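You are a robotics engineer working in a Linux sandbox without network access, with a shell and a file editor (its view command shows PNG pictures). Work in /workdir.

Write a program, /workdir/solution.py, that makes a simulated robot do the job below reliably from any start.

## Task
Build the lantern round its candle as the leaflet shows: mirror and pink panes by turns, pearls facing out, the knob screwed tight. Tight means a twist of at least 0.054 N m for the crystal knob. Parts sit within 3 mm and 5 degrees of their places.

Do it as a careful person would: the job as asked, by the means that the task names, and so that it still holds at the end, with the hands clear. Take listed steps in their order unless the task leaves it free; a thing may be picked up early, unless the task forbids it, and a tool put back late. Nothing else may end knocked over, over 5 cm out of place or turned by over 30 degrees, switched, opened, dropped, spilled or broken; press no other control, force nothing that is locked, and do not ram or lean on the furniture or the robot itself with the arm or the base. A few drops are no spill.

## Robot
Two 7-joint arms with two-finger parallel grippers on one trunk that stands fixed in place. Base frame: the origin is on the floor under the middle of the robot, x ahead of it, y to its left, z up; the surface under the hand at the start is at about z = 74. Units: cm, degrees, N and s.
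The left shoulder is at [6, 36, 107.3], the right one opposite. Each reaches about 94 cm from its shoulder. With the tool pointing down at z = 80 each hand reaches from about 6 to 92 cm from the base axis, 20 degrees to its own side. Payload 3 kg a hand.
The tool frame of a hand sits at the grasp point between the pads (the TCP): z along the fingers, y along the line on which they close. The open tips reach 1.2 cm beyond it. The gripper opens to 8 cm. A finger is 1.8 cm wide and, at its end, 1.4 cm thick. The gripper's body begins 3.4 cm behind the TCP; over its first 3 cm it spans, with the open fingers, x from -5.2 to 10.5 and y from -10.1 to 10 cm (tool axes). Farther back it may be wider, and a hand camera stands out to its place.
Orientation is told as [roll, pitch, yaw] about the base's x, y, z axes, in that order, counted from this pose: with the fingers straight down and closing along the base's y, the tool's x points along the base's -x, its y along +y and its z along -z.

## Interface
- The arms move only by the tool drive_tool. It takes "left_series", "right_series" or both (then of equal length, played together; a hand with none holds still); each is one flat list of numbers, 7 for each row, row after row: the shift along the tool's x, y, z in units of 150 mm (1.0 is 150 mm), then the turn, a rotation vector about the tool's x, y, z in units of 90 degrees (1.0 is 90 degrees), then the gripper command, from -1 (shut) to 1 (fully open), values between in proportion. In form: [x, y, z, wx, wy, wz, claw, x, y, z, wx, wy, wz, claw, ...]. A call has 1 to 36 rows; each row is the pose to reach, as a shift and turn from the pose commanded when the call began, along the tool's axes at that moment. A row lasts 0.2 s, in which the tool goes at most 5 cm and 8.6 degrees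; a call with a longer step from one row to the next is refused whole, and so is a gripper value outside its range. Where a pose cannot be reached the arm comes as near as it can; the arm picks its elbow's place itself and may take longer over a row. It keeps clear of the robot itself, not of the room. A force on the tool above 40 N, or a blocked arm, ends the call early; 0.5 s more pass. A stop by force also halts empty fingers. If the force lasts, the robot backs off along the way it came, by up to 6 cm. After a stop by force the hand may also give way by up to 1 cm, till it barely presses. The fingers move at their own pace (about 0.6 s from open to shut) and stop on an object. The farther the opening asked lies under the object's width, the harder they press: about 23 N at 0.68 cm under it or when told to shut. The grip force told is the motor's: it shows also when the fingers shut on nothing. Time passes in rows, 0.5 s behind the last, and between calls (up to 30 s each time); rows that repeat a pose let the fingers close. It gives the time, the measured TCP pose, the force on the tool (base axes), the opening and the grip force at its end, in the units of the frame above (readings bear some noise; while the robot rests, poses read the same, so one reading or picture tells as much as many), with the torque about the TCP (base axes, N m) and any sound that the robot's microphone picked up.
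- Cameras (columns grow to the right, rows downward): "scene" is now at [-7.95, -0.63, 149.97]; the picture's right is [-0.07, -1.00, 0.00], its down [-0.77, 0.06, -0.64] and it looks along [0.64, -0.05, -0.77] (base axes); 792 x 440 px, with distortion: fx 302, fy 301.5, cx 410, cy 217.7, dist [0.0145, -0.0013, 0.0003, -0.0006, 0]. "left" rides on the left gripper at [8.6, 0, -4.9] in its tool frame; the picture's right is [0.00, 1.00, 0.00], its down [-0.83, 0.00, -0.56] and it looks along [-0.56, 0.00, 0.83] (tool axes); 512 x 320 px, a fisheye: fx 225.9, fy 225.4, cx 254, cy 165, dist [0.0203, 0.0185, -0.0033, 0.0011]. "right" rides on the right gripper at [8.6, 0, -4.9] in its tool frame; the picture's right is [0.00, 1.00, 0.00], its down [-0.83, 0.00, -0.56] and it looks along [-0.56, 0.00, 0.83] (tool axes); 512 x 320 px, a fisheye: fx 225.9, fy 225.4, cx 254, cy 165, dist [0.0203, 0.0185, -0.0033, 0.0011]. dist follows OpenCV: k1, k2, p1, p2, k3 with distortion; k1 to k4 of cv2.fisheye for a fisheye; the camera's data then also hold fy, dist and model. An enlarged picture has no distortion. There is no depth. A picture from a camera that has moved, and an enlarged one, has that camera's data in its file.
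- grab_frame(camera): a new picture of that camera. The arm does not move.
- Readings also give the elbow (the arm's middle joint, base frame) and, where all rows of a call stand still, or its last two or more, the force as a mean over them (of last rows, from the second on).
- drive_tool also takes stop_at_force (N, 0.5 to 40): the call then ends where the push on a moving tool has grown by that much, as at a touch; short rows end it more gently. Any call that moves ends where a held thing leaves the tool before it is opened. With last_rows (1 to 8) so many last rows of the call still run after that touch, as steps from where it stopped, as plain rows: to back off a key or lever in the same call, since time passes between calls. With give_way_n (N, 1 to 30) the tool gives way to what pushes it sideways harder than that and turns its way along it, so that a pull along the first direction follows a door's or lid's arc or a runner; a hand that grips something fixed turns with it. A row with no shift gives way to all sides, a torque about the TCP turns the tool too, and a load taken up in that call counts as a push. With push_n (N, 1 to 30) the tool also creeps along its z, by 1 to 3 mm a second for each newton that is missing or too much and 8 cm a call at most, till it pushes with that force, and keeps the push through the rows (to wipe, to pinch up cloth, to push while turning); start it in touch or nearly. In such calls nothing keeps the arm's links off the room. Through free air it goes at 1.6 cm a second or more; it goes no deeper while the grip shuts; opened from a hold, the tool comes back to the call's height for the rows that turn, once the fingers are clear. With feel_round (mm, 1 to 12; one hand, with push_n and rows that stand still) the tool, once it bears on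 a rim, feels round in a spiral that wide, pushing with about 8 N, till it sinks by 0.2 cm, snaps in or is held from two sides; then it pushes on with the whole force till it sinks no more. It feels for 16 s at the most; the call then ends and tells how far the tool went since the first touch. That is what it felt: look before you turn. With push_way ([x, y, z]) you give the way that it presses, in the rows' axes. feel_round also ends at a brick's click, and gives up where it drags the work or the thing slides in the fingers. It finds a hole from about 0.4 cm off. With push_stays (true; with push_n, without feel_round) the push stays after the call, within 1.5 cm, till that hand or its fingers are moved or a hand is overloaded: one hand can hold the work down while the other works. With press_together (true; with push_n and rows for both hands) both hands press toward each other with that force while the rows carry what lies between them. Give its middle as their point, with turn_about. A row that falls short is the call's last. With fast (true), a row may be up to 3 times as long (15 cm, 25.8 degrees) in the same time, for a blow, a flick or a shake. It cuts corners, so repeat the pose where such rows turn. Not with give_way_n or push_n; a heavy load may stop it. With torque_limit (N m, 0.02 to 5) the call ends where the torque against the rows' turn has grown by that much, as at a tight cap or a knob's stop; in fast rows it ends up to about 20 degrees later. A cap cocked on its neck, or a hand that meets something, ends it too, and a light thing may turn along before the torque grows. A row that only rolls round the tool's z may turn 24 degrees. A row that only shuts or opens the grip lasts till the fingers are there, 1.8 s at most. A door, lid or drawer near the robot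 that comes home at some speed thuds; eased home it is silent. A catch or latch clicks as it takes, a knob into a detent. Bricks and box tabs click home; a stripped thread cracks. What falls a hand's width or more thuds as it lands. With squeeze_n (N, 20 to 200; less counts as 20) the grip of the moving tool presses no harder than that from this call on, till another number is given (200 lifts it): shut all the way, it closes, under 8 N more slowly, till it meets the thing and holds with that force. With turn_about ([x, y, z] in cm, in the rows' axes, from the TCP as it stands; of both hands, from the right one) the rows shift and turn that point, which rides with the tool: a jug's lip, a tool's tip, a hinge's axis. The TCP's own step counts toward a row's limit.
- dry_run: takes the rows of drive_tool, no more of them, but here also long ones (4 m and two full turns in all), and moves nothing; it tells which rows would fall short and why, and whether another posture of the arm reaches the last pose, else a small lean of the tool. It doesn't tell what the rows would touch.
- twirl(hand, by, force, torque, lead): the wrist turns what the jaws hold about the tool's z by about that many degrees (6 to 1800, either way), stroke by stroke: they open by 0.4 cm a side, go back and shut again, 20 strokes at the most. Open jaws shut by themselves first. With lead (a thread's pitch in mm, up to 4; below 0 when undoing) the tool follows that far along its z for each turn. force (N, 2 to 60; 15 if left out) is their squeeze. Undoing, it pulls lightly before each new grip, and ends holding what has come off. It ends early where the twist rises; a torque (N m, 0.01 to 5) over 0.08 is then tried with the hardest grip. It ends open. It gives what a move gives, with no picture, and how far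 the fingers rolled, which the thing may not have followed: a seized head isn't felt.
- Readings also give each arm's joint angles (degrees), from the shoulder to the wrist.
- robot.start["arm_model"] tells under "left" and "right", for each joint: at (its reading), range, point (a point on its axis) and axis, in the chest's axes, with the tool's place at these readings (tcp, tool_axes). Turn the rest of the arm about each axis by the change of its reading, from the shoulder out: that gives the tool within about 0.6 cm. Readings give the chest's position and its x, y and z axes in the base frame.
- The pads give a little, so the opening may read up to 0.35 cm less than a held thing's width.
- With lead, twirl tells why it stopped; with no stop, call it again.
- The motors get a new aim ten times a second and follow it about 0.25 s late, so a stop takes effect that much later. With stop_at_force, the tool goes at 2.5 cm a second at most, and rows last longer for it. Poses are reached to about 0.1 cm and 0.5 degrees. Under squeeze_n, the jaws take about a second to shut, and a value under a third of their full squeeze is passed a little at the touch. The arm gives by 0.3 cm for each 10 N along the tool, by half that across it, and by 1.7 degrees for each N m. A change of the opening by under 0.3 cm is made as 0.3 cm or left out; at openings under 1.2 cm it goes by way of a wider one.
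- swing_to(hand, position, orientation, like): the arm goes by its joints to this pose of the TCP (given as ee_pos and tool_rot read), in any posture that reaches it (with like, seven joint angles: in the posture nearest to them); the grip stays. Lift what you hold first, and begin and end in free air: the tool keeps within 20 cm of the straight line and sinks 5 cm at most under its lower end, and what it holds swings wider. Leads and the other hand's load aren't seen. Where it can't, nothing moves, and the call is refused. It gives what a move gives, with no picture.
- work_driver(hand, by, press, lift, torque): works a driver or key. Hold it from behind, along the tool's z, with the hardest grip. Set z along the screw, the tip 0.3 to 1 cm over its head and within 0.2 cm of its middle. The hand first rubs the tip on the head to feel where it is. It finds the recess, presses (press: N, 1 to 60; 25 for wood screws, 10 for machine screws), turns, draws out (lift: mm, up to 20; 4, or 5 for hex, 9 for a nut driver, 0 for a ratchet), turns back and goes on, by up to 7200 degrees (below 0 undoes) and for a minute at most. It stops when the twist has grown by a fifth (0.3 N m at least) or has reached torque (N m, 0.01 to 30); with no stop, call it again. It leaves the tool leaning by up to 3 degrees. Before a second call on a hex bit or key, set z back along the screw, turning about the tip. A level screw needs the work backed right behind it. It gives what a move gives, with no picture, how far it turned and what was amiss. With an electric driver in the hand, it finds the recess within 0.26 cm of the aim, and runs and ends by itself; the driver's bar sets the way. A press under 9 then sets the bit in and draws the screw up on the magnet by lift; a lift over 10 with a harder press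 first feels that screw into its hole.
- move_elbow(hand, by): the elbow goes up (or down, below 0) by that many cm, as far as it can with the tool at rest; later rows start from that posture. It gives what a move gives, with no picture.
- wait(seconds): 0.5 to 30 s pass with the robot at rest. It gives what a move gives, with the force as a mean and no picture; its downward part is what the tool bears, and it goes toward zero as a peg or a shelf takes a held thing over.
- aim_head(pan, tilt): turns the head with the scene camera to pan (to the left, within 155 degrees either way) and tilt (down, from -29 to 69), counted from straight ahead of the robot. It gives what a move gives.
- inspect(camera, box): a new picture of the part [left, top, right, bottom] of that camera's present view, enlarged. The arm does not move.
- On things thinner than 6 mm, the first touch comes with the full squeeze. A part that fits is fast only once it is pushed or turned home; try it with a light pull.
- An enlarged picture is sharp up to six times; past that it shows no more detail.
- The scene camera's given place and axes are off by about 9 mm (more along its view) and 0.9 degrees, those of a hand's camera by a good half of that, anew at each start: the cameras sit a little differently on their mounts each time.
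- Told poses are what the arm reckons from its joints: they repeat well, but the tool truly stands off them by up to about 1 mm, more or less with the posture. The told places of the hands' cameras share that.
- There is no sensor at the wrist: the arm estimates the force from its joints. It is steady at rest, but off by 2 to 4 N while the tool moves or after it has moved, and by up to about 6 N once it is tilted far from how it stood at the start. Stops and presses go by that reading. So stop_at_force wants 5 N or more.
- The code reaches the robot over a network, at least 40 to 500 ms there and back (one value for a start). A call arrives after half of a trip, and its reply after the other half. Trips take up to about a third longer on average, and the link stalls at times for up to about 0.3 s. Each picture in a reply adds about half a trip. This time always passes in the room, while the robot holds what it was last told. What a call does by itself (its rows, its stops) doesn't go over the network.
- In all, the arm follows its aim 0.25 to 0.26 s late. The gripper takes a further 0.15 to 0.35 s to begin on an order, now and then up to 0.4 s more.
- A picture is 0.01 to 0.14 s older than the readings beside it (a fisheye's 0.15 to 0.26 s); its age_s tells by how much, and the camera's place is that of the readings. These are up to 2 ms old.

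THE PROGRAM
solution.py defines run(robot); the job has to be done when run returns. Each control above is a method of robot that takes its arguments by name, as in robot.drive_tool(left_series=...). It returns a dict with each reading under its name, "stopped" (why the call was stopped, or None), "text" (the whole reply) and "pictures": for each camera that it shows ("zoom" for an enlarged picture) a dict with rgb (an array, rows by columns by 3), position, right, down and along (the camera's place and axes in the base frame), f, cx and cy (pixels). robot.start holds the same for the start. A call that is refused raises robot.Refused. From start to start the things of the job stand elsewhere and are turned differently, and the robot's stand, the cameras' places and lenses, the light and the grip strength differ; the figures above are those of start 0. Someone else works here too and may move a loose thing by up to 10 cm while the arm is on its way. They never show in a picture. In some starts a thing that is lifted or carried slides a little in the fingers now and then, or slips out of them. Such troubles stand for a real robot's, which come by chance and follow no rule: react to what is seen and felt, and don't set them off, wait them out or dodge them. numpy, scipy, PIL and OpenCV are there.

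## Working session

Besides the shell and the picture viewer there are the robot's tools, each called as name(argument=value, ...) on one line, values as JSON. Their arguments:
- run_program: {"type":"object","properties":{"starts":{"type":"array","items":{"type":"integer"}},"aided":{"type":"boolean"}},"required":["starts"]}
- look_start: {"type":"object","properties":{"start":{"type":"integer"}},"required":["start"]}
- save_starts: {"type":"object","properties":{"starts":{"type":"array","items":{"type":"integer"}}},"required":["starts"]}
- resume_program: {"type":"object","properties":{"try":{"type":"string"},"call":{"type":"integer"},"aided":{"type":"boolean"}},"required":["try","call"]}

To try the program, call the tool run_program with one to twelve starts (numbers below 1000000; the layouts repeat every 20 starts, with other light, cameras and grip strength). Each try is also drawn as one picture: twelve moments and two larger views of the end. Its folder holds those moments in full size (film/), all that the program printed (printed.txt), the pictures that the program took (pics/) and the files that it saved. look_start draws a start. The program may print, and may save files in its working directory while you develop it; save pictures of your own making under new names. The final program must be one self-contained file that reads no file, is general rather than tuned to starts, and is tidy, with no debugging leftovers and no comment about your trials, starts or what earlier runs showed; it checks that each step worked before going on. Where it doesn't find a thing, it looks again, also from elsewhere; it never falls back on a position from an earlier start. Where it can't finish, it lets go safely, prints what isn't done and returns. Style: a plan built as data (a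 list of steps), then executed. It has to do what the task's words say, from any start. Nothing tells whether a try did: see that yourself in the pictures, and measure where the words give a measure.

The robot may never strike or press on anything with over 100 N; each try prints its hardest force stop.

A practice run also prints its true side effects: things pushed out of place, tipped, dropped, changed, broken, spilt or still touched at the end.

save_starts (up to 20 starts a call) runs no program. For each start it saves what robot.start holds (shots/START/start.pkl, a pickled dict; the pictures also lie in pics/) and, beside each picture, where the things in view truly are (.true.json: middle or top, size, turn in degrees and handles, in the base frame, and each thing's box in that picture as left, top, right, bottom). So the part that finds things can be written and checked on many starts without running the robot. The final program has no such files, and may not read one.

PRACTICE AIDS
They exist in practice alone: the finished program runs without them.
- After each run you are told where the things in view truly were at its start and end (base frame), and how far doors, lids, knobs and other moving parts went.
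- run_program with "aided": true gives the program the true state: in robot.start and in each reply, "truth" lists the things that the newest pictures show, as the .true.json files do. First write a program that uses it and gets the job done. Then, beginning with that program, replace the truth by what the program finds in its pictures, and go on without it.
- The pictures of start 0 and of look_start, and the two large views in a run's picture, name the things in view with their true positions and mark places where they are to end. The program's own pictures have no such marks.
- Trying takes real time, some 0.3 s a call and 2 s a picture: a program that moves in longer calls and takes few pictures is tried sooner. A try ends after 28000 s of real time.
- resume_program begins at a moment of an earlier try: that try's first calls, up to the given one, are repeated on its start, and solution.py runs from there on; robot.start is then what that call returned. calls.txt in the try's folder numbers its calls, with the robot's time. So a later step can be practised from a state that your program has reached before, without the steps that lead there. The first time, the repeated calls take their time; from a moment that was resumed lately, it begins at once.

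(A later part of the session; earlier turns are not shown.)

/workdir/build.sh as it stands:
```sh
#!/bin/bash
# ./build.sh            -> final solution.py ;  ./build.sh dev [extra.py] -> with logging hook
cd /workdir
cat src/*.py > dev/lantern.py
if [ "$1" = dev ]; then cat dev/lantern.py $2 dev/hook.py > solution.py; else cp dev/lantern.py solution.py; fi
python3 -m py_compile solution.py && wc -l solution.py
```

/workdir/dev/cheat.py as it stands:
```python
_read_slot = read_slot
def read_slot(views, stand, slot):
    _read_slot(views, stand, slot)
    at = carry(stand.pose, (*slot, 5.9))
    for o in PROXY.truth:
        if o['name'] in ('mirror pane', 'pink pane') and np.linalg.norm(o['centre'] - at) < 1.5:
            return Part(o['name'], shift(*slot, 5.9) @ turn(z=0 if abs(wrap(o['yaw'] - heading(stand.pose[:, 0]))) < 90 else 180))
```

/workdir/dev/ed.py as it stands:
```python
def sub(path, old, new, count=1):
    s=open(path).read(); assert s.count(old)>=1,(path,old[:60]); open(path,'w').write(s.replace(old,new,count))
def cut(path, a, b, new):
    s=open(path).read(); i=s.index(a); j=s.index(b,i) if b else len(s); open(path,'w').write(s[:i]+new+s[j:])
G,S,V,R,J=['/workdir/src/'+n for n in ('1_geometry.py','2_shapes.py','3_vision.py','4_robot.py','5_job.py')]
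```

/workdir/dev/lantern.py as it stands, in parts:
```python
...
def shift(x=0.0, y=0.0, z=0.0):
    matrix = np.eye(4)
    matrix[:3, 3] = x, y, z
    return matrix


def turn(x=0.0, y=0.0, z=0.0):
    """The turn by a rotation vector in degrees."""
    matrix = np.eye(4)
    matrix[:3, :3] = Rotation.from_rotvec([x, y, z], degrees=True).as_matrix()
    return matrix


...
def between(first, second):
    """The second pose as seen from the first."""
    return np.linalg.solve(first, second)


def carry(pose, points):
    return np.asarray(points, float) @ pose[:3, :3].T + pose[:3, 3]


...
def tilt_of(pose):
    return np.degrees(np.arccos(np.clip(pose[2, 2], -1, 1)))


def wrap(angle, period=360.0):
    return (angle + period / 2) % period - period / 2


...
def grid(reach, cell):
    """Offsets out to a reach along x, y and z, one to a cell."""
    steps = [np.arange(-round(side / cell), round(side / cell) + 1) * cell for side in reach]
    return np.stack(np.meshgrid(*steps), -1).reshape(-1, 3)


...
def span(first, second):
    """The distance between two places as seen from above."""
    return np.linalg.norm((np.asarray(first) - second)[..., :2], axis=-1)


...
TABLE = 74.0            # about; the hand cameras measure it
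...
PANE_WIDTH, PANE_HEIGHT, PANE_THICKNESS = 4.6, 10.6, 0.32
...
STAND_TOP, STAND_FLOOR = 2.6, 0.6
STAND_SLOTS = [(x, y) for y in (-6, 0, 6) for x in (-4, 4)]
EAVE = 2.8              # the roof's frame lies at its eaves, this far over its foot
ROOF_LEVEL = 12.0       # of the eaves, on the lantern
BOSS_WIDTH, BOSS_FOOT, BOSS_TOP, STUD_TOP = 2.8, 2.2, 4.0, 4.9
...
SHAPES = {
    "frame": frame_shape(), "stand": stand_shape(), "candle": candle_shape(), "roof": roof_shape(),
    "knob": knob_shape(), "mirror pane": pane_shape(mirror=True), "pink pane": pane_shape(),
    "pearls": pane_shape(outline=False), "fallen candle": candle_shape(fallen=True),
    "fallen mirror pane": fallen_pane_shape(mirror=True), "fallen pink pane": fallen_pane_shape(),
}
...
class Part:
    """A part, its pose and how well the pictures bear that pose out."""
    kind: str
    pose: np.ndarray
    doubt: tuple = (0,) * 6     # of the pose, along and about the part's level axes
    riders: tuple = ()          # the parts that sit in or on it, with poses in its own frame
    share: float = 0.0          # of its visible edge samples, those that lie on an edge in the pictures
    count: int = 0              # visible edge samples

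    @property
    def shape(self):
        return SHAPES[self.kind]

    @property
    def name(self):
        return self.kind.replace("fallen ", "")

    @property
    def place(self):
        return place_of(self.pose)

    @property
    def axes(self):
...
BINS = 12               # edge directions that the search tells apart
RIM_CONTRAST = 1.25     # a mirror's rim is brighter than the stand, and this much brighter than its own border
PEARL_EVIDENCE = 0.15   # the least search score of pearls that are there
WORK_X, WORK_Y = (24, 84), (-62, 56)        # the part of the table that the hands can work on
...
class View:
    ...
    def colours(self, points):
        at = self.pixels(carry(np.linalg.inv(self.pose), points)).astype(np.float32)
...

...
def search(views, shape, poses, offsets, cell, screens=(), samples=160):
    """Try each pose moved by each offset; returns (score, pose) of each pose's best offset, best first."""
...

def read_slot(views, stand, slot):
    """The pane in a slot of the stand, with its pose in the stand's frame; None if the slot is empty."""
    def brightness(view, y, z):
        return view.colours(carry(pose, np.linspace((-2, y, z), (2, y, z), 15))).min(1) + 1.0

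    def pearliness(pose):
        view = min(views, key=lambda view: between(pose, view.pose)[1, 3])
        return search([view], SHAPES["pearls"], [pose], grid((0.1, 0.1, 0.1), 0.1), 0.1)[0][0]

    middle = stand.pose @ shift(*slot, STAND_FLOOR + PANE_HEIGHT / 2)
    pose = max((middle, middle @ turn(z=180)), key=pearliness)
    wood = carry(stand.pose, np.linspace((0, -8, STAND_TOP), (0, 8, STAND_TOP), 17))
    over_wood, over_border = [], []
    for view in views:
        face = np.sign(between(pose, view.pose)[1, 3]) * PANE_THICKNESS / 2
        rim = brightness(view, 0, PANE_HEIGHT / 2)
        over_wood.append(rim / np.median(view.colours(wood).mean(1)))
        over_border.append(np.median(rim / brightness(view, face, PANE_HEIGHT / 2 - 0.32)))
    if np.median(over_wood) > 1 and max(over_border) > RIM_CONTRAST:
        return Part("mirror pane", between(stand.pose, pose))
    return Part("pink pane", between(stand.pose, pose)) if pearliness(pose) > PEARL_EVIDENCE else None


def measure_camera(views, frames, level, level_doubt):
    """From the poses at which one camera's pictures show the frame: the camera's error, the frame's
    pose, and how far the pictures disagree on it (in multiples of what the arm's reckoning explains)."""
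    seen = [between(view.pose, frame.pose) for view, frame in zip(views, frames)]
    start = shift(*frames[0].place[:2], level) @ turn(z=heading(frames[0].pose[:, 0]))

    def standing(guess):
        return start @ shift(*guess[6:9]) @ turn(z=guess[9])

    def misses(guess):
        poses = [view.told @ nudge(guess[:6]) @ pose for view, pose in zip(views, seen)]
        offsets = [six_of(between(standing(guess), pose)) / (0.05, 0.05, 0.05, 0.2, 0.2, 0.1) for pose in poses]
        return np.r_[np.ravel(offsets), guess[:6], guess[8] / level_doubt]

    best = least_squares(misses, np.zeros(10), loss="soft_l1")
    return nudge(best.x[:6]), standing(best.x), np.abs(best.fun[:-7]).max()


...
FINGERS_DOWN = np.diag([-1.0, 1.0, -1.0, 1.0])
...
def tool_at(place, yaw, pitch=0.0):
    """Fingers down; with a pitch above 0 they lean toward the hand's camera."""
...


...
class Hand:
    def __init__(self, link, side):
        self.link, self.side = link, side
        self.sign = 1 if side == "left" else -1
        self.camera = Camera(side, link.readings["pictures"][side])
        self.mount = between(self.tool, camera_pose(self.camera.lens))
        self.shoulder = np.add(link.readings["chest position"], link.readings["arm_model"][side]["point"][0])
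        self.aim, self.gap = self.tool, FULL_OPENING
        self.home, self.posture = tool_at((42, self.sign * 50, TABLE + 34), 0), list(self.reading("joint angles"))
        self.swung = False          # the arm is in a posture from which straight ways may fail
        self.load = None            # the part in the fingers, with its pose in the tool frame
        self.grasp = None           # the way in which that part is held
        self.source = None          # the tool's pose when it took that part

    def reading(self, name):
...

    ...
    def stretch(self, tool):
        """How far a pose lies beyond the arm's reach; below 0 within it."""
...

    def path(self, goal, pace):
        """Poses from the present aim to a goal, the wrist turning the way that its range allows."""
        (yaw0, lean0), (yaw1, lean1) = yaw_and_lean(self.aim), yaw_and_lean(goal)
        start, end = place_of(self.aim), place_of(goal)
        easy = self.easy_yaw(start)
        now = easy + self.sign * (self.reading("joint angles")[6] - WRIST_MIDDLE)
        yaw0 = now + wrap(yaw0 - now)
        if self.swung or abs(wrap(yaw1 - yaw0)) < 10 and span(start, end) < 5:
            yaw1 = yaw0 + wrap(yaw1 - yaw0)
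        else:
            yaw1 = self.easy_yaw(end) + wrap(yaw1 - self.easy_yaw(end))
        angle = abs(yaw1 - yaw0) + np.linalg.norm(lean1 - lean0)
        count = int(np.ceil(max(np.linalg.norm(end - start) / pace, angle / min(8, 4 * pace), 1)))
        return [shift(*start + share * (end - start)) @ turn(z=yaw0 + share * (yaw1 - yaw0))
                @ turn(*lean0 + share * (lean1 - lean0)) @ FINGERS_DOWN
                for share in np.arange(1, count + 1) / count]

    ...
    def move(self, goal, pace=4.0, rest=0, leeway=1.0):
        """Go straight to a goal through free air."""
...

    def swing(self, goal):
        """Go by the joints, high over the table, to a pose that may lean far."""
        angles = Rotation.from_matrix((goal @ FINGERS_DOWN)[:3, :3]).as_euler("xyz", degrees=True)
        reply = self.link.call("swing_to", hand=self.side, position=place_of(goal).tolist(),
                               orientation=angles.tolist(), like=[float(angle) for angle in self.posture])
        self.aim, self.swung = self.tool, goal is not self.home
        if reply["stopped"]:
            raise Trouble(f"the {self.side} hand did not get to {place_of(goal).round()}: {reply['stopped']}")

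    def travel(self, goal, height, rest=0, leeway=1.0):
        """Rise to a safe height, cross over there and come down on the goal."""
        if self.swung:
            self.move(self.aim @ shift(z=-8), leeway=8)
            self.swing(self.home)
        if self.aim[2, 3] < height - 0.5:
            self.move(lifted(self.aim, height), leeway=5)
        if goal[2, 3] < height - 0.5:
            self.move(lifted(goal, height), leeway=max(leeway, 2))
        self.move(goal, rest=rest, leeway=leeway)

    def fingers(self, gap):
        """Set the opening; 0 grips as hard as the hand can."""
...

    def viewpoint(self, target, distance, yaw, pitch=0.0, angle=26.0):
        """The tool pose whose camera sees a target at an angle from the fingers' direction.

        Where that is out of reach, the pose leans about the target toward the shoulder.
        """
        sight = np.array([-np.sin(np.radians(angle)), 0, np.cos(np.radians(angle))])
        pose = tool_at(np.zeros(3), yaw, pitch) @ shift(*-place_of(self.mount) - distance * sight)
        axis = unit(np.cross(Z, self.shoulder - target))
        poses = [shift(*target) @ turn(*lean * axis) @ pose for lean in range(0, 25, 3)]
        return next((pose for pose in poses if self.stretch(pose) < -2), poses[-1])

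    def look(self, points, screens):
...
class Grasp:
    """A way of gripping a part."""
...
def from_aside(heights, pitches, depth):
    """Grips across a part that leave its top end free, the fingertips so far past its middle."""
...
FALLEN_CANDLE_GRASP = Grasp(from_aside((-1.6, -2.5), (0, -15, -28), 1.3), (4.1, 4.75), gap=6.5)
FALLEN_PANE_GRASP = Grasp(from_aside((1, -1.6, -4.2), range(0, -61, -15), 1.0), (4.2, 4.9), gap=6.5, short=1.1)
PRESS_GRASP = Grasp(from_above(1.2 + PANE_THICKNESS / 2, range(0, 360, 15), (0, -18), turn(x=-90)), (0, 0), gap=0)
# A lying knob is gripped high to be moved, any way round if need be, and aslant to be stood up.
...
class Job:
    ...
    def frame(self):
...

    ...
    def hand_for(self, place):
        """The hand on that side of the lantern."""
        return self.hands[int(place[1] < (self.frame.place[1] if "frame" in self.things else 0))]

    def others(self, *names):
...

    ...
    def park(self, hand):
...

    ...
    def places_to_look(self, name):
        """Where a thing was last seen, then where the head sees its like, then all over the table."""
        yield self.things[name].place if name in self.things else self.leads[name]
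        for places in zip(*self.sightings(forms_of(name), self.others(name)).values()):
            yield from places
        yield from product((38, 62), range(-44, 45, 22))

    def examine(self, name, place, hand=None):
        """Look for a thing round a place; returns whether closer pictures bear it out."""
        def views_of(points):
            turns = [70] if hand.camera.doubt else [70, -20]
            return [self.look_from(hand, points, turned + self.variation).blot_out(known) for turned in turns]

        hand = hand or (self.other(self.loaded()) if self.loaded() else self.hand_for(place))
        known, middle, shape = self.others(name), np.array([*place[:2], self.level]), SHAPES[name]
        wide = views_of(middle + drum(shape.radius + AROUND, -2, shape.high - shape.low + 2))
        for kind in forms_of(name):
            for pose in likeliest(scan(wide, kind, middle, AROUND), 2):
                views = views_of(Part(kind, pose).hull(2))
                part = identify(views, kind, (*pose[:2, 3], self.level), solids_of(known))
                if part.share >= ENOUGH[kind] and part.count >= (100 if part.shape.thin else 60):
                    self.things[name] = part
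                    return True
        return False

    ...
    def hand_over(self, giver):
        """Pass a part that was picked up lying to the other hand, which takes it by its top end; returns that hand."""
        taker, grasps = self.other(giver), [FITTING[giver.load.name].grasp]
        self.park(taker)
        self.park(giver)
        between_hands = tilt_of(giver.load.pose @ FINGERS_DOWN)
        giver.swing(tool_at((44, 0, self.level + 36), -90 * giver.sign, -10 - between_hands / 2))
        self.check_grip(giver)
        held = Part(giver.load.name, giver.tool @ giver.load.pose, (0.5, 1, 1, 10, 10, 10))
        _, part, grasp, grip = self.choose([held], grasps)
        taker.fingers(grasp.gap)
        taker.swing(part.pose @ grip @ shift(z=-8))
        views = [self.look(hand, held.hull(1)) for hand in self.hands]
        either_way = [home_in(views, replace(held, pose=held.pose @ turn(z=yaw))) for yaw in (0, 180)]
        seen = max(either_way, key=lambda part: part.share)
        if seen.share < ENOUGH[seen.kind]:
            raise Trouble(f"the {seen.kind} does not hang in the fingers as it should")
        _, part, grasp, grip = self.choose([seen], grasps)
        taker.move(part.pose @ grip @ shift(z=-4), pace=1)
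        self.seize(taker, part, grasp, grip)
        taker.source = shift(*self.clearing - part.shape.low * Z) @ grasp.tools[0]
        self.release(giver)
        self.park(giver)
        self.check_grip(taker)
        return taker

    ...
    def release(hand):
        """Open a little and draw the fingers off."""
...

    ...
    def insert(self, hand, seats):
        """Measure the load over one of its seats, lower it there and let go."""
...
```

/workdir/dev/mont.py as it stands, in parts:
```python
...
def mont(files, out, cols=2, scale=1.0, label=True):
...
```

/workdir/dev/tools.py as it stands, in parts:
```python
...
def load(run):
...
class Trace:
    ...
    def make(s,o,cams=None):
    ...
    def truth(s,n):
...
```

```bash
cd /workdir && python3 - <<'E'
import sys; sys.path.insert(0,'dev')
from ed import *
sub(R,'''        self.home, self.posture = tool_at((42, self.sign * 50, TABLE + 34), 0), list(self.reading("joint angles"))
        self.swung = False          # the arm is in a posture from which straight ways may fail
''','''        self.home = tool_at((42, self.sign * 50, TABLE + 34), 0)
''')
sub(R,'if self.swung or abs(wrap(yaw1 - yaw0)) < 10 and span(start, end) < 5:','if abs(wrap(yaw1 - yaw0)) < 10 and span(start, end) < 5:')
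cut(R,'    def swing(self, goal):','    def travel(','')
sub(R,'''        if self.swung:
            self.move(self.aim @ shift(z=-8), leeway=8)
            self.swing(self.home)
''','')
sub(J,'''FALLEN_PANE_GRASP = Grasp(from_aside((1, -1.6, -4.2), range(0, -61, -15), 1.0), (4.2, 4.9), gap=6.5, short=1.1)
''','''FALLEN_PANE_GRASP = Grasp(from_aside((1,), (0, -15, -30), 1.0) + from_aside((-1.6, -4.2), range(0, -61, -15), 1.0),
                          (4.2, 4.9), gap=6.5, short=1.1)
''')
sub(J,'''        between_hands = tilt_of(giver.load.pose @ FINGERS_DOWN)
        giver.swing(tool_at((44, 0, self.level + 36), -90 * giver.sign, -10 - between_hands / 2))
''','''        between_hands = tilt_of(giver.load.pose @ FINGERS_DOWN)
        giver.move(tool_at((46, 0, self.level + 36), -90 * giver.sign, 10 - between_hands / 2), pace=2)
''')
sub(J,'''        taker.fingers(grasp.gap)
        taker.swing(part.pose @ grip @ shift(z=-8))
''','''        taker.gap = grasp.gap
        taker.move(part.pose @ grip @ shift(z=-16))
        taker.move(part.pose @ grip @ shift(z=-8), rest=1)
''')
sub(J,'''        self.release(giver)
        self.park(giver)
''','''        self.release(giver)
        giver.move(giver.aim @ shift(z=-10))
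        self.park(giver)
''')
E
grep -n "swung\|posture" src/*.py dev/mock.py dev/cheat.py; cat dev/mock.py | head -120
```

```text
"""Kinematic stand-in with wireframe pictures, for testing the program's logic."""
import sys, os, pickle, importlib.util, numpy as np, cv2
spec=importlib.util.spec_from_file_location('sol','/workdir/solution.py'); S=importlib.util.module_from_spec(spec); sys.modules['sol']=S; spec.loader.exec_module(S)
from sol import *
inv=np.linalg.inv
class Mock:
    class Refused(Exception): pass
    def __init__(s,k,events=()):
        st=pickle.load(open(f'/workdir/shots/{k}/start.pkl','rb')); s.st=st; s.events=dict(events); s.grips=0
        import json,glob
        T=json.load(open(glob.glob(f'/workdir/shots/{k}/pics/*scene*.true.json')[0])); T={o['name']:o for o in T['things']}
        at=lambda n,z:shift(*T[n]['centre'][:2],z)@turn(z=T[n]['yaw'])
        s.parts=[Part('frame',at('lantern frame',74)),Part('stand',at('pane stand',74)),Part('candle',at('pillar candle',78.575)),Part('roof',at('lantern roof',77.8))]
        s.parts.append(Part('knob',at('crystal knob',76.3)@turn(z=180)@turn(y=80) if T['crystal knob']['tilt']>45 else at('crystal knob',77.35)))
        for x,y in STAND_SLOTS: s.parts.append(Part('mirror pane' if x<0 else 'pink pane',s.parts[1].pose@shift(x,y,5.9)))
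        s.tool={};s.mount={};s.open={};s.held={};s.err={}
        rng=np.random.default_rng(k); s.rng=rng
        for h in ('left','right'):
            p=shift(*st[h+'_ee_pos']); p[:3,:3]=Rotation.from_euler('xyz',st[h+'_tool_rot'],degrees=True).as_matrix(); s.tool[h]=p@FINGERS_DOWN
            s.mount[h]=between(s.tool[h],camera_pose(st['pictures'][h])); s.open[h]=8.; s.held[h]=None; s.err[h]=nudge(rng.normal(size=6)*.35)
        s.err['scene']=nudge(rng.normal(size=6)*.5); s.turned=0
        s.start=dict(st,truth=s.truth())
    def truth(s):
        out=[]
        for p in s.parts:
            out.append(dict(name=S._NAMES[p.kind],centre=carry(p.pose,S._MID[p.kind]),tilt=round(tilt_of(p.pose)),yaw=heading(p.pose[:,2])+180 if tilt_of(p.pose)>45 else heading(p.pose[:,0])))
        return out
    def reply(s,stopped=None):
        r=dict(stopped=stopped,text='',time_s=0,pictures={},truth=s.truth())
        for h,sg in (('left',1),('right',-1)):
            t=s.tool[h]; r[h+'_ee_pos']=place_of(t); r[h+'_tool_rot']=Rotation.from_matrix((t@FINGERS_DOWN)[:3,:3]).as_euler('xyz',degrees=True)
            r[h+'_opening']=s.open[h]; r[h+'_finger_force']=30 if s.held[h] else 0
            easy=heading(place_of(t)-[6,36*sg,0])-45*sg
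            r[h+'_joint angles']=[0]*6+[-45+sg*wrap(yaw_and_lean(t)[0]-easy)]
        return r
    def rest(s,p):
        F=s.parts[0]; d=span(p.place,F.place)
        if d<7: return 74+{'candle':4.775,'roof':12,'knob':18.95}.get(p.kind,6.5)
        if tilt_of(p.pose)>45 and p.kind!='knob': return 77.25 if p.kind=='candle' else 74.16
        return {'candle':78.575,'roof':77.8,'knob':77.35 if tilt_of(p.pose)<45 else 76.3}.get(p.kind,79.9)
    def settle(s,p):
        if p.kind=='knob' and tilt_of(p.pose)<20: p.pose=shift(*p.place)
        p.pose=placed(p.pose,[*p.place[:2],min(p.place[2],s.rest(p))])
    def drive_tool(s,stop_at_force=None,torque_limit=None,**kw):
        (key,rows),=[(k,v) for k,v in kw.items() if 'series' in k]; h=key.split('_')[0]; rows=np.array(rows).reshape(-1,7); t0=s.tool[h]
        assert len(rows)<=36 and np.abs(rows[:,6]).max()<=1
        if torque_limit and s.turned>2100: return s.reply('the torque grew by the amount asked')
        for row in rows:
            t=t0@nudge(row[:6]*[15,15,15,90,90,90]); step=six_of(between(s.tool[h],t))
            assert np.linalg.norm(step[:3])<=5.001 and np.linalg.norm(step[3:])<=8.6,step
            s.tool[h]=t; gap=(row[6]+1)*4
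            if s.held[h] and gap>s.open[h]:
                p=s.held[h][0]; s.held[h]=None
                if not any(s.held.values()): s.settle(p)
            if not s.held[h]:
                s.open[h]=gap
                if gap==0:
                    for p in s.parts[2:]:
                        x,y,z=place_of(between(p.pose,t))
                        if np.hypot(x,y)<1.5 and p.shape.low<z<p.shape.high:
                            w={'candle':4.45,'roof':2.8,'knob':2.7}.get(p.kind,4.6 if abs(p.pose[:3,0]@t[:3,1])>.7 else .3)
                            s.held[h]=[p,between(t,p.pose)]; s.open[h]=w-.06; s.grips+=1
            if s.held[h]:
                p,rel=s.held[h]; p.pose=t@rel
                ev=s.events.get(s.grips)
                if ev=='slide' and p.place[2]>s.rest(p)+1.5: s.held[h][1]=between(t,shift(z=-1.5)@p.pose); del s.events[s.grips]
                if ev=='slip' and p.place[2]>s.rest(p)+1.2: s.held[h]=None; s.open[h]=0; s.settle(p); del s.events[s.grips]; return s.reply('the held thing left the tool')
                if ev=='drop' and p.place[2]>s.rest(p)+8:
                    s.held[h]=None; s.open[h]=0; p.pose=shift(*p.place+[-3,14*np.sign(p.place[1]-s.parts[0].place[1]),0])@turn(z=s.rng.uniform(0,360))@turn(x=90); s.settle(p); del s.events[s.grips]; return s.reply('the held thing left the tool')
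                if ev=='frame' and p.place[2]>s.rest(p)+2:
                    D=shift(-5,4)@shift(*s.parts[0].place)@turn(z=12)@shift(*-s.parts[0].place); del s.events[s.grips]
                    for q in [q for q in s.parts if q is not p and span(q.place,s.parts[0].place)<7]: q.pose=D@q.pose
                under=s.rest(p)-p.place[2]
                if stop_at_force and under>0.01:
                    s.tool[h]=shift(z=under)@t; p.pose=shift(z=under)@p.pose; return s.reply('the force changed by as much as was asked')
        return s.reply()
    def wait(s,seconds): return s.reply()
    def aim_head(s,pan,tilt): return s.reply()
    def swing_to(s,hand,position,orientation,like=None):
        p=shift(*position); p[:3,:3]=Rotation.from_euler('xyz',orientation,degrees=True).as_matrix(); s.tool[hand]=p@FINGERS_DOWN
        if s.held[hand]: s.held[hand][0].pose=s.tool[hand]@s.held[hand][1]
        return s.reply()
    def grab_frame(s,camera): return dict(stopped=None,text='',pictures={camera:s.st['pictures'][camera]})
    def twirl(s,hand,by,force,torque,lead):
        go=min(900,2150-s.turned); s.turned+=go; k=s.parts[4]; k.pose=shift(z=-go/3600)@k.pose; s.open[hand]=4.1; s.held[hand]=None
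        return dict(s.reply('the twist at the wrist rose to the torque asked for' if go<900 else None),**{'fingers rolled':go})
    def inspect(s,camera,box):
        L=s.st['pictures'][camera]; told=camera_pose(L) if camera=='scene' else s.tool[camera]@s.mount[camera]
        px=np.array([(x,y) for x in (box[0],box[2]) for y in (box[1],box[3])],float); u=(px-[L['cx'],L['cy']])/L['f']
        if camera!='scene': r=np.linalg.norm(u,axis=1,keepdims=True); u=u/r*np.tan(np.minimum(r,1.2))
        W=792 if camera=='scene' else 512; lo,hi=u.min(0),u.max(0); f=W/(hi-lo).max(); size=np.ceil((hi-lo)*f).astype(int)
        pic=dict(rgb=np.zeros((size[1],size[0],3),np.uint8),position=place_of(told),right=told[:3,0],down=told[:3,1],along=told[:3,2],f=f,cx=-lo[0]*f,cy=-lo[1]*f)
        cam=Camera(camera,L); cam.error=s.err[camera]; v=View.__new__(View); S._vi(v,pic,cam,[x for h in s.tool for x in carry_solids(s.tool[h],[block(*b) for b in (*PALM,*finger_boxes(s.open[h]))])])
        im=np.full((size[1],size[0]),120.,np.float32); yy,xx=np.mgrid[-4:5,-4:5]
        for p in s.parts:
            rows,pts,nor=v.outline(SHAPES['fallen candle'] if p.kind=='candle' else p.shape,p.pose,solids_of(q for q in s.parts if q is not p))
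            for a,n,c in zip(v.pixels(pts),nor,rows[:,6]):
                i=a.round().astype(int)
                if (i>4).all() and (i<size-5).all():
                    dx,dy=xx+i[0]-a[0],yy+i[1]-a[1]; d=dx*n[0]+dy*n[1]; t=dx*n[1]-dy*n[0]
                    im[i[1]-4:i[1]+5,i[0]-4:i[0]+5]+=(c or 1)*25*np.tanh(d*1.5)*np.exp(-(d/3.5)**2-(t/3.5)**2)
        pic['rgb']=np.clip(im[...,None]+s.rng.normal(size=(*im.shape,3)),0,255).astype(np.uint8)
        return dict(stopped=None,text='',pictures={'zoom':pic},truth=s.truth())
if __name__=='__main__':
    os.makedirs('/tmp/mock'+sys.argv[1],exist_ok=True); os.chdir('/tmp/mock'+sys.argv[1])
    m=Mock(int(sys.argv[1]),[(int(e.split(':')[0]),e.split(':')[1]) for e in sys.argv[2:]]); S.run(m)
    for p in m.parts[2:]: print(p.kind,six_of(between(m.parts[0].pose,p.pose)))
```

```bash
cd /workdir && python3 - <<'E'
import json,glob,numpy as np
for k in range(20):
    T=json.load(open(glob.glob(f'/workdir/shots/{k}/pics/*scene*.true.json')[0])); T={o['name']:o for o in T['things']}
    print(k,*[f"{n.split()[-1][:5]} {T[n]['centre'][0]:.0f},{T[n]['centre'][1]:.0f}" for n in ('lantern frame','pane stand','pillar candle','lantern roof','crystal knob','lantern leaflet') if n in T], [n for n in T if not any(w in n for w in ('lantern','pane','candle','knob','roof'))])
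E
python3 - <<'E'
import sys,glob; sys.path.insert(0,'/workdir/dev')
from mont import mont
import cv2
mont([cv2.imread(glob.glob(f'/workdir/shots/{k}/pics/*scene.png')[0]) for k in range(20)],'/workdir/m.png',4,0.5)
E
```

```text
0 frame 58,-9 stand 47,17 candl 43,-29 roof 57,-27 knob 44,-41 leafl 85,16 []
1 frame 61,-2 stand 54,18 candl 50,-23 roof 61,-21 knob 49,-32 leafl 91,22 []
2 frame 49,-10 stand 46,12 candl 43,-40 roof 57,-36 knob 47,-44 leafl 85,12 []
3 frame 59,3 stand 58,27 candl 53,-19 roof 65,-19 knob 49,-28 leafl 90,34 []
4 frame 49,1 stand 49,21 candl 44,-24 roof 58,-17 knob 42,-34 leafl 79,31 []
5 frame 59,-3 stand 57,22 candl 53,-21 roof 68,-24 knob 51,-32 leafl 94,26 []
6 frame 68,8 stand 57,34 candl 53,-12 roof 67,-13 knob 52,-18 leafl 92,38 []
7 frame 51,1 stand 42,27 candl 36,-18 roof 53,-17 knob 41,-24 leafl 79,21 []
8 frame 58,-8 stand 57,12 candl 51,-29 roof 65,-38 knob 52,-40 leafl 90,12 []
9 frame 58,2 stand 58,24 candl 51,-27 roof 66,-27 knob 53,-33 []
10 frame 55,-2 stand 56,21 candl 46,-23 roof 58,-28 knob 48,-35 leafl 86,25 []
11 frame 57,-15 stand 51,5 candl 40,-31 roof 58,-46 knob 42,-42 leafl 82,13 []
12 frame 54,-16 stand 48,10 candl 42,-33 roof 57,-46 knob 47,-42 leafl 79,18 []
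13 frame 70,4 stand 61,26 candl 60,-17 roof 67,-27 knob 56,-24 []
14 frame 68,-9 stand 64,19 candl 57,-30 roof 70,-35 knob 58,-39 []
15 frame 50,-3 stand 50,23 candl 44,-22 roof 56,-30 knob 44,-32 leafl 80,30 []
16 frame 72,-3 stand 62,21 candl 56,-25 roof 68,-31 knob 56,-34 []
17 frame 55,-3 stand 54,20 candl 47,-25 roof 63,-19 knob 51,-32 []
18 frame 62,-2 stand 57,23 candl 50,-22 roof 67,-28 knob 54,-31 []
19 frame 65,8 stand 60,29 candl 53,-20 roof 68,-17 knob 53,-28 []
```

View /workdir/m.png

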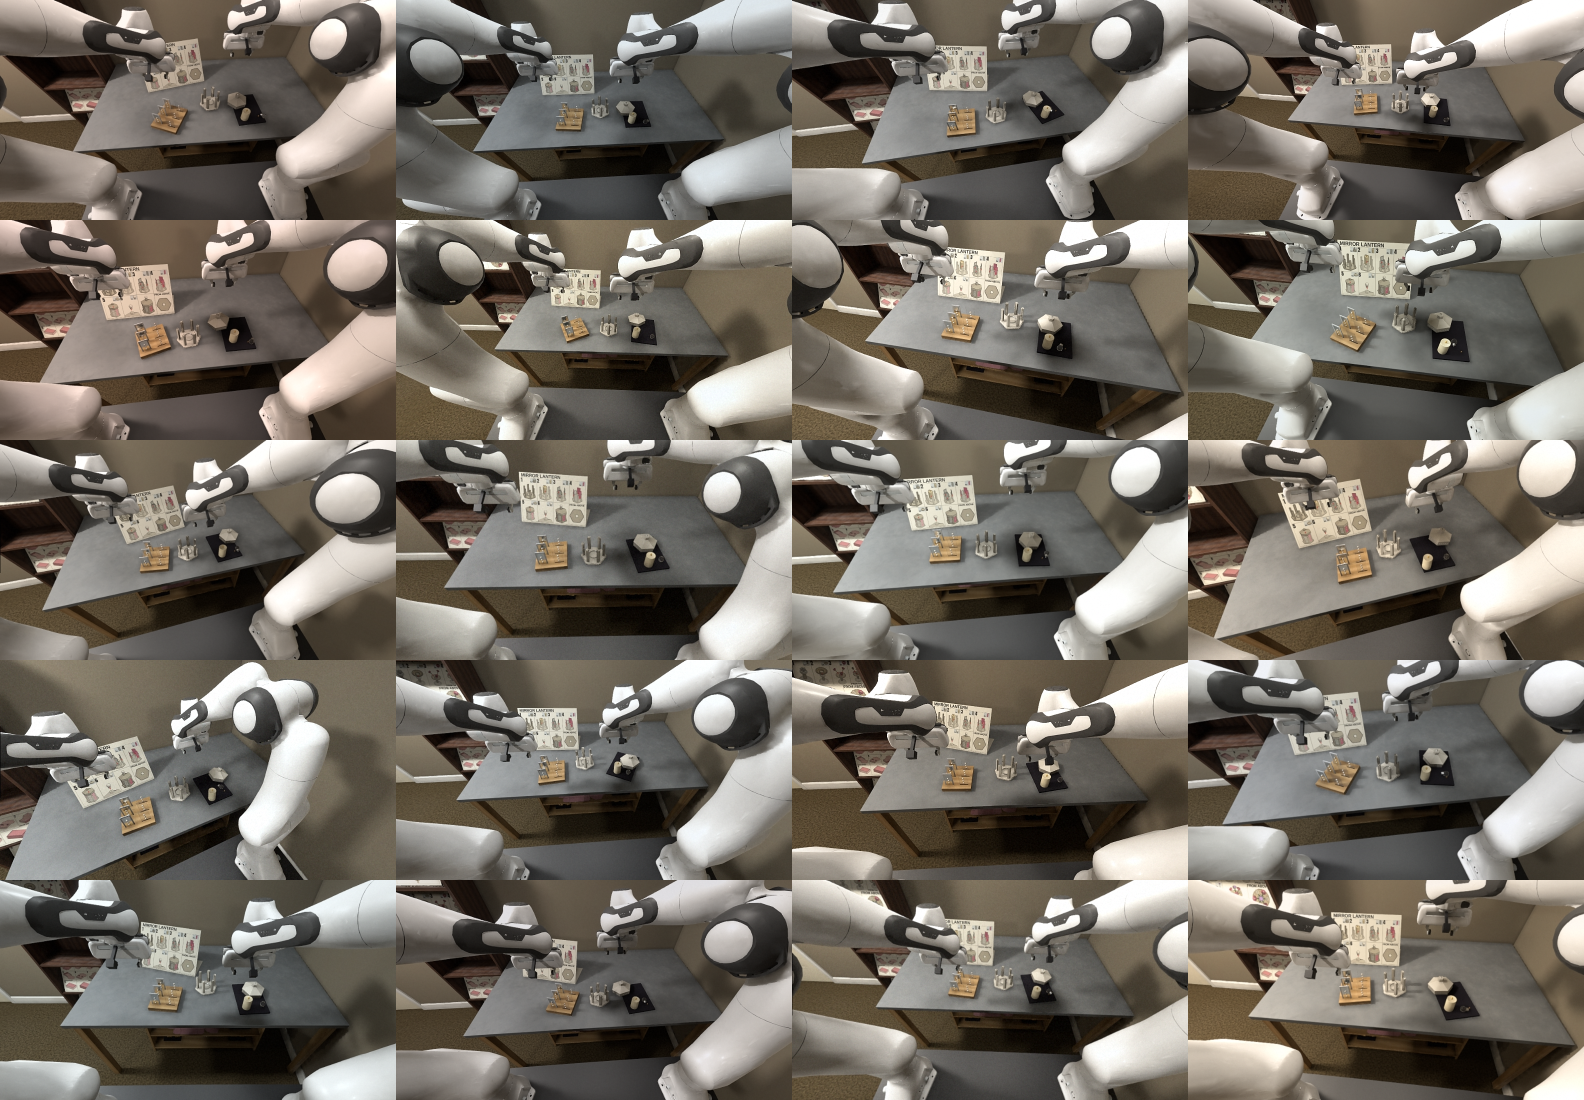

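```bash
cd /workdir && python3 - <<'E'
import sys; sys.path.insert(0,'dev')
from ed import *
sub(R,'''        Where that is out of reach, the pose leans about the target toward the shoulder.
''','''        Where that would stretch or cramp the arm, the pose leans about the target toward the shoulder or away.
''')
sub(R,'''        poses = [shift(*target) @ turn(*lean * axis) @ pose for lean in range(0, 25, 3)]
        return next((pose for pose in poses if self.stretch(pose) < -2), poses[-1])
''','''        poses = [shift(*target) @ turn(*lean * axis) @ pose for lean in sorted(range(-24, 25, 3), key=abs)]
        return min(poses, key=lambda pose: max(0, self.stretch(pose) + 2, -42 - self.stretch(pose)))
''')
sub(J,'''    @property
    def cruise(self):''','''    @property
    def midline(self):
        return self.frame.place[1] if "frame" in self.things else 0

    @property
    def cruise(self):''')
sub(J,'''        return self.hands[int(place[1] < (self.frame.place[1] if "frame" in self.things else 0))]''','''        return self.hands[int(place[1] < self.midline)]''')
sub(J,'''        yield from product((38, 62), range(-44, 45, 22))''','''        yield from product((42, 64), self.midline + np.arange(-33, 34, 22))''')
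sub(J,'''        known, middle, shape = self.others(name), np.array([*place[:2], self.level]), SHAPES[name]
''','''        known, shape = self.others(name), SHAPES[name]
        aside = np.clip(place[1] - self.midline, -36, 36)       # farther out the arm could meet the room
        middle = np.array([np.clip(place[0], 38, 74), self.midline + aside, self.level])
''')
E
cat src/*.py > dev/lantern.py; cat dev/slots.py
```

```text
import sys,os; sys.path.insert(0,'/workdir/dev')
from tools import *
import lantern
from multiprocessing import Pool
def one(d):
    T=Trace(os.path.basename(d)); out=[]; cache={}
    for f,n,a,r in T.items:
        if f!='read_slot': continue
        if n not in cache: cache[n]=T.make(a)
        views,stand,_=cache[n]; slot=a[2]
        p=lantern.read_slot(views,stand,slot)
        at=carry(stand.pose,(*slot,5.9)); tr=[o for o in T.truth(n) if o['name'] in('mirror pane','pink pane') and np.linalg.norm(o['centre']-at)<1.5]
        sc=[]
        for yaw in (0,180):
            pose=stand.pose@shift(*slot,5.9)@turn(z=yaw); v=min(views,key=lambda v:between(pose,v.pose)[1,3])
            sc.append(search([v],SHAPES['pearls'],[pose],grid((.1,.1,0),.1),.1)[0][0])
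        rim=carry(stand.pose@shift(*slot,5.9),np.linspace(-2,2,15)[:,None]*X+5.3*Z); wood=carry(stand.pose,np.linspace(-8,8,17)[:,None]*Y+STAND_TOP*Z)
        w=np.median([v.colours(rim).min(1)/np.median(v.colours(wood).mean(1)) for v in views])
        ok=(p is None and not tr) or (p and tr and p.kind==tr[0]['name'] and abs(wrap(heading((stand.pose@p.pose)[:,0])-tr[0]['yaw']))<20)
        out.append((tr[0]['name'] if tr else 'empty',max(sc),abs(sc[0]-sc[1]),w,bool(ok),f'{os.path.basename(d)}:{n}:{slot}'))
    return out
with Pool(2) as P: R=sum(P.map(one,sorted(d for p in sys.argv[1].split(',') for d in glob.glob(f'/workdir/runs/{p}*') if os.path.exists(d+'/trace.pkl'))),[])
for k in ('mirror pane','pink pane','empty'):
    r=[x for x in R if x[0]==k]; A=np.array([x[1:4] for x in r])
    if r: print(k,len(r),'min',A.min(0),'max',A.max(0),'bad',[x for x in r if not x[4]])
```

```bash
cd /workdir && cat > /tmp/t3.py <<'E'
import sys,os; sys.path.insert(0,'/workdir/dev')
from tools import *
from multiprocessing import Pool
def stats(views,stand,slot,lean):
    def brightness(view, y, z):
        return view.colours(carry(pose, np.linspace((-2, y, z), (2, y, z), 15))).min(1) + 1.0
    def pearliness(pose):
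        view = min(views, key=lambda view: between(pose, view.pose)[1, 3])
        return search([view], SHAPES["pearls"], [pose], grid((0.1, 0.1, 0.1), 0.1), 0.1)[0][0]
    middle = stand.pose @ shift(*slot, STAND_FLOOR) @ turn(x=lean) @ shift(z=PANE_HEIGHT / 2)
    pose = max((middle, middle @ turn(z=180)), key=pearliness)
    wood = carry(stand.pose, np.linspace((0, -8, STAND_TOP), (0, 8, STAND_TOP), 17))
    ow, ob = [], []
    for view in views:
        face = np.sign(between(pose, view.pose)[1, 3]) * PANE_THICKNESS / 2
        rim = brightness(view, 0, PANE_HEIGHT / 2)
        ow.append(rim / np.median(view.colours(wood).mean(1)))
        ob.append(np.median(rim / brightness(view, face, PANE_HEIGHT / 2 - 0.32)))
    edge=search(views,SHAPES['pink pane'],[pose],np.zeros((1,3)),0.1)[0][0]
    return np.median(ow),max(ob),pearliness(pose),edge
def one(d):
    T=Trace(os.path.basename(d)); out=[]; cache={}
    for f,n,a,r in T.items:
        if f!='read_slot': continue
        if n not in cache: cache[n]=T.make(a)
        views,stand,_=cache[n]; slot=a[2]
        at=carry(stand.pose,(*slot,5.9)); tr=[o for o in T.truth(n) if o['name'] in('mirror pane','pink pane') and np.linalg.norm(o['centre']-at)<1.5]
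        out.append((tr[0]['name'] if tr else 'empty',tr[0]['tilt'] if tr else 0,np.array([stats(views,stand,slot,l) for l in (0,2.2,-2.2)]),f'{os.path.basename(d)}:{n}:{slot}'))
    return out
with Pool(2) as P: R=sum(P.map(one,sorted(d for p in ('015','016','017','019') for d in glob.glob(f'/workdir/runs/{p}*') if os.path.exists(d+'/trace.pkl'))),[])
pickle.dump(R,open('/tmp/slots.pkl','wb'))
for x in R:
    if x[1]>0: print(x[0],x[1],x[3],x[2].round(2).tolist())
for k in ('mirror pane','pink pane','empty'):
    A=np.array([x[2] for x in R if x[0]==k and x[1]==0]); print(k,len(A))
    for j in range(3): print('   lean',j,'min',A[:,j].min(0),'max',A[:,j].max(0),'mirror-like',((A[:,j,0]>1)&(A[:,j,1]>1.25)).sum(),'pearly',(A[:,j,2]>.15).sum())
    print('   best edge is upright',(A[:,:,3].argmax(1)==0).mean(),'margin',np.percentile(A[:,0,3]-A[:,1:,3].max(1),[0,1,10,50]))
E
timeout 570 python3 /tmp/t3.py
```

```text
pink pane 3 019_start87:219:(-4, -6) [[0.87, 1.21, 0.25, 0.06], [0.87, 1.19, 0.39, 0.12], [0.87, 1.02, 0.23, 0.08]]
pink pane 3 019_start87:326:(-4, -6) [[0.82, 1.0, 0.32, 0.15], [0.74, 1.19, 0.39, 0.18], [0.84, 2.69, 0.27, 0.18]]
mirror pane 2 019_start88:370:(4, -6) [[0.74, 0.86, 0.16, 0.19], [0.8, 1.0, 0.14, 0.1], [1.45, 2.56, 0.15, 0.21]]
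mirror pane 2 019_start88:476:(4, -6) [[0.62, 0.87, 0.27, 0.24], [0.77, 1.0, 0.24, 0.15], [1.55, 2.46, 0.26, 0.26]]
mirror pane 148
   lean 0 min [1.11 1.8  0.15 0.23] max [1.69 3.53 0.48 0.48] mirror-like 148 pearly 147
   lean 1 min [0.47 0.72 0.15 0.18] max [0.95 1.67 0.47 0.39] mirror-like 0 pearly 148
   lean 2 min [0.39 0.65 0.09 0.14] max [1.19 2.8  0.36 0.33] mirror-like 3 pearly 113
   best edge is upright 0.9932432432432432 margin [-0.    0.02  0.04  0.06]
pink pane 198
   lean 0 min [0.35 1.01 0.26 0.15] max [0.99 2.07 0.57 0.34] mirror-like 0 pearly 198
   lean 1 min [0.44 0.97 0.26 0.09] max [0.96 2.14 0.58 0.27] mirror-like 0 pearly 198
   lean 2 min [0.15 0.99 0.22 0.05] max [1.   2.41 0.55 0.25] mirror-like 0 pearly 198
   best edge is upright 1.0 margin [0.02 0.03 0.05 0.07]
empty 118
   lean 0 min [ 0.1   0.94  0.02 -0.  ] max [ 0.88 11.64  0.1   0.17] mirror-like 0 pearly 0
   lean 1 min [ 0.34  0.95  0.02 -0.  ] max [0.88 8.11 0.09 0.14] mirror-like 0 pearly 0
   lean 2 min [0.2  0.97 0.02 0.  ] max [ 0.97 49.    0.08  0.18] mirror-like 0 pearly 0
   best edge is upright 0.4067796610169492 margin [-0.05 -0.05 -0.02 -0.  ]
```

```bash
cd /workdir && python3 - <<'E'
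import sys; sys.path.insert(0,'dev')
from ed import *
cut(V,'def read_slot(','def measure_camera(','''def shines(views, stand, pose):
    """Whether the bright top rim of a mirror pane shows at this pose."""
    def brightness(view, y, z):
        return view.colours(carry(pose, np.linspace((-2, y, z), (2, y, z), 15))).min(1) + 1.0

    wood = carry(stand.pose, np.linspace((0, -8, STAND_TOP), (0, 8, STAND_TOP), 17))
    over_wood, over_border = [], []
    for view in views:
        face = np.sign(between(pose, view.pose)[1, 3]) * PANE_THICKNESS / 2
        rim = brightness(view, 0, PANE_HEIGHT / 2)
        over_wood.append(rim / np.median(view.colours(wood).mean(1)))
        over_border.append(np.median(rim / brightness(view, face, PANE_HEIGHT / 2 - 0.32)))
    return np.median(over_wood) > RIM_OVER_WOOD and max(over_border) > RIM_OVER_BORDER


def read_slot(views, stand, slot):
    """The pane in a slot of the stand, with its pose in the stand's frame; None if the slot is empty."""
    def standing(lean, yaw=0):
        return stand.pose @ shift(*slot, STAND_FLOOR) @ turn(x=lean) @ shift(z=PANE_HEIGHT / 2) @ turn(z=yaw)

    def pearliness(pose):
        view = min(views, key=lambda view: between(pose, view.pose)[1, 3])
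        return search([view], SHAPES["pearls"], [pose], grid((0.1, 0.1, 0.1), 0.1), 0.1)[0][0]

    leans = [lean for lean in (0, SLOT_LEAN, -SLOT_LEAN) if shines(views, stand, standing(lean))]
    evidence, yaw = max((pearliness(standing(leans[0] if leans else 0, yaw)), yaw) for yaw in (0, 180))
    if leans or evidence > PEARL_EVIDENCE:
        return Part("mirror pane" if leans else "pink pane", between(stand.pose, standing(0, yaw)))
    return None


''')
sub(V,'''RIM_CONTRAST = 1.25     # a mirror's rim is brighter than the stand, and this much brighter than its own border
''','''RIM_OVER_WOOD, RIM_OVER_BORDER = 1.05, 1.5      # a mirror's rim is so much brighter than stand and border
''')
sub(S,'''STAND_SLOTS = [(x, y) for y in (-6, 0, 6) for x in (-4, 4)]
''','''STAND_SLOTS = [(x, y) for y in (-6, 0, 6) for x in (-4, 4)]
SLOT_LEAN = 2.2         # how far a pane can lean in its slot
''')
E
cat src/*.py > dev/lantern.py; timeout 570 python3 dev/slots.py 015,016,017,019
```

```text
mirror pane 150 min [0.14 0.12 0.62] max [0.45 0.41 1.68] bad []
pink pane 200 min [0.21 0.03 0.35] max [0.57 0.45 0.98] bad []
empty 118 min [0.02 0.   0.1 ] max [0.09 0.05 0.87] bad []
```

```bash
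cd /workdir && cat dev/trace.py dev/cheat.py > /tmp/x.py; ./build.sh dev /tmp/x.py; (timeout 560 python3 dev/mock.py 3 1:drop 4:drop > /tmp/m3.txt 2>&1; tail -12 /tmp/m3.txt; grep -v '^   \[' /tmp/mock3/out.txt | tail -30)
```

```text
1725 solution.py
Done: look the table over
Done: measure how the right camera sits
Done: measure how the left camera sits
  stand the candle in the ring: the right hand did not get to [ 53. -19.  98.]: the held thing left the tool
  the candle is not held as it should be
Done: stand the candle in the ring
  slide a mirror pane into side 1: the left hand did not get to [63. 33. 98.]: the held thing left the tool
  the mirror pane is not held as it should be
Done: slide a mirror pane into side 1
Done: slide a mirror pane into side 5
Done: slide a mirror pane into side 3
Done: slide a pink pane into side 0
Done: slide a pink pane into side 2
Done: slide a pink pane into side 4
Done: put the roof on
Done: set the knob on the stud
Done: screw the knob tight
Done: take the hands away
candle [ -0.    -0.     4.78   0.01  -0.01 -37.34]
roof [-0.    0.   12.   -0.01 -0.03 60.01]
knob [ -0.01  -0.    18.35   0.     0.   115.  ]
mirror pane [ 0.   -4.8   6.5   0.    0.01  0.  ]
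pink pane [ 4.16 -2.4   6.5   0.   -0.01 59.96]
mirror pane [  4.16   2.4    6.5   -0.     0.   120.  ]
pink pane [ -4.15  -2.41   6.5    0.06   0.1  -60.03]
mirror pane [  -4.16    2.4     6.5  -155.89  -89.97   -0.03]
pink pane [  0.     4.8    6.5   -0.02  -0.01 179.96]
```

```bash
cd /workdir && cat dev/trace.py dev/x_drop.py > /tmp/x.py; cat >> /tmp/x.py <<'E'
DROP = ('candle', 'pane')
PLAN = PLAN[:5] + [PLAN[7]]
E
./build.sh dev /tmp/x.py
```

```text
1755 solution.py
```

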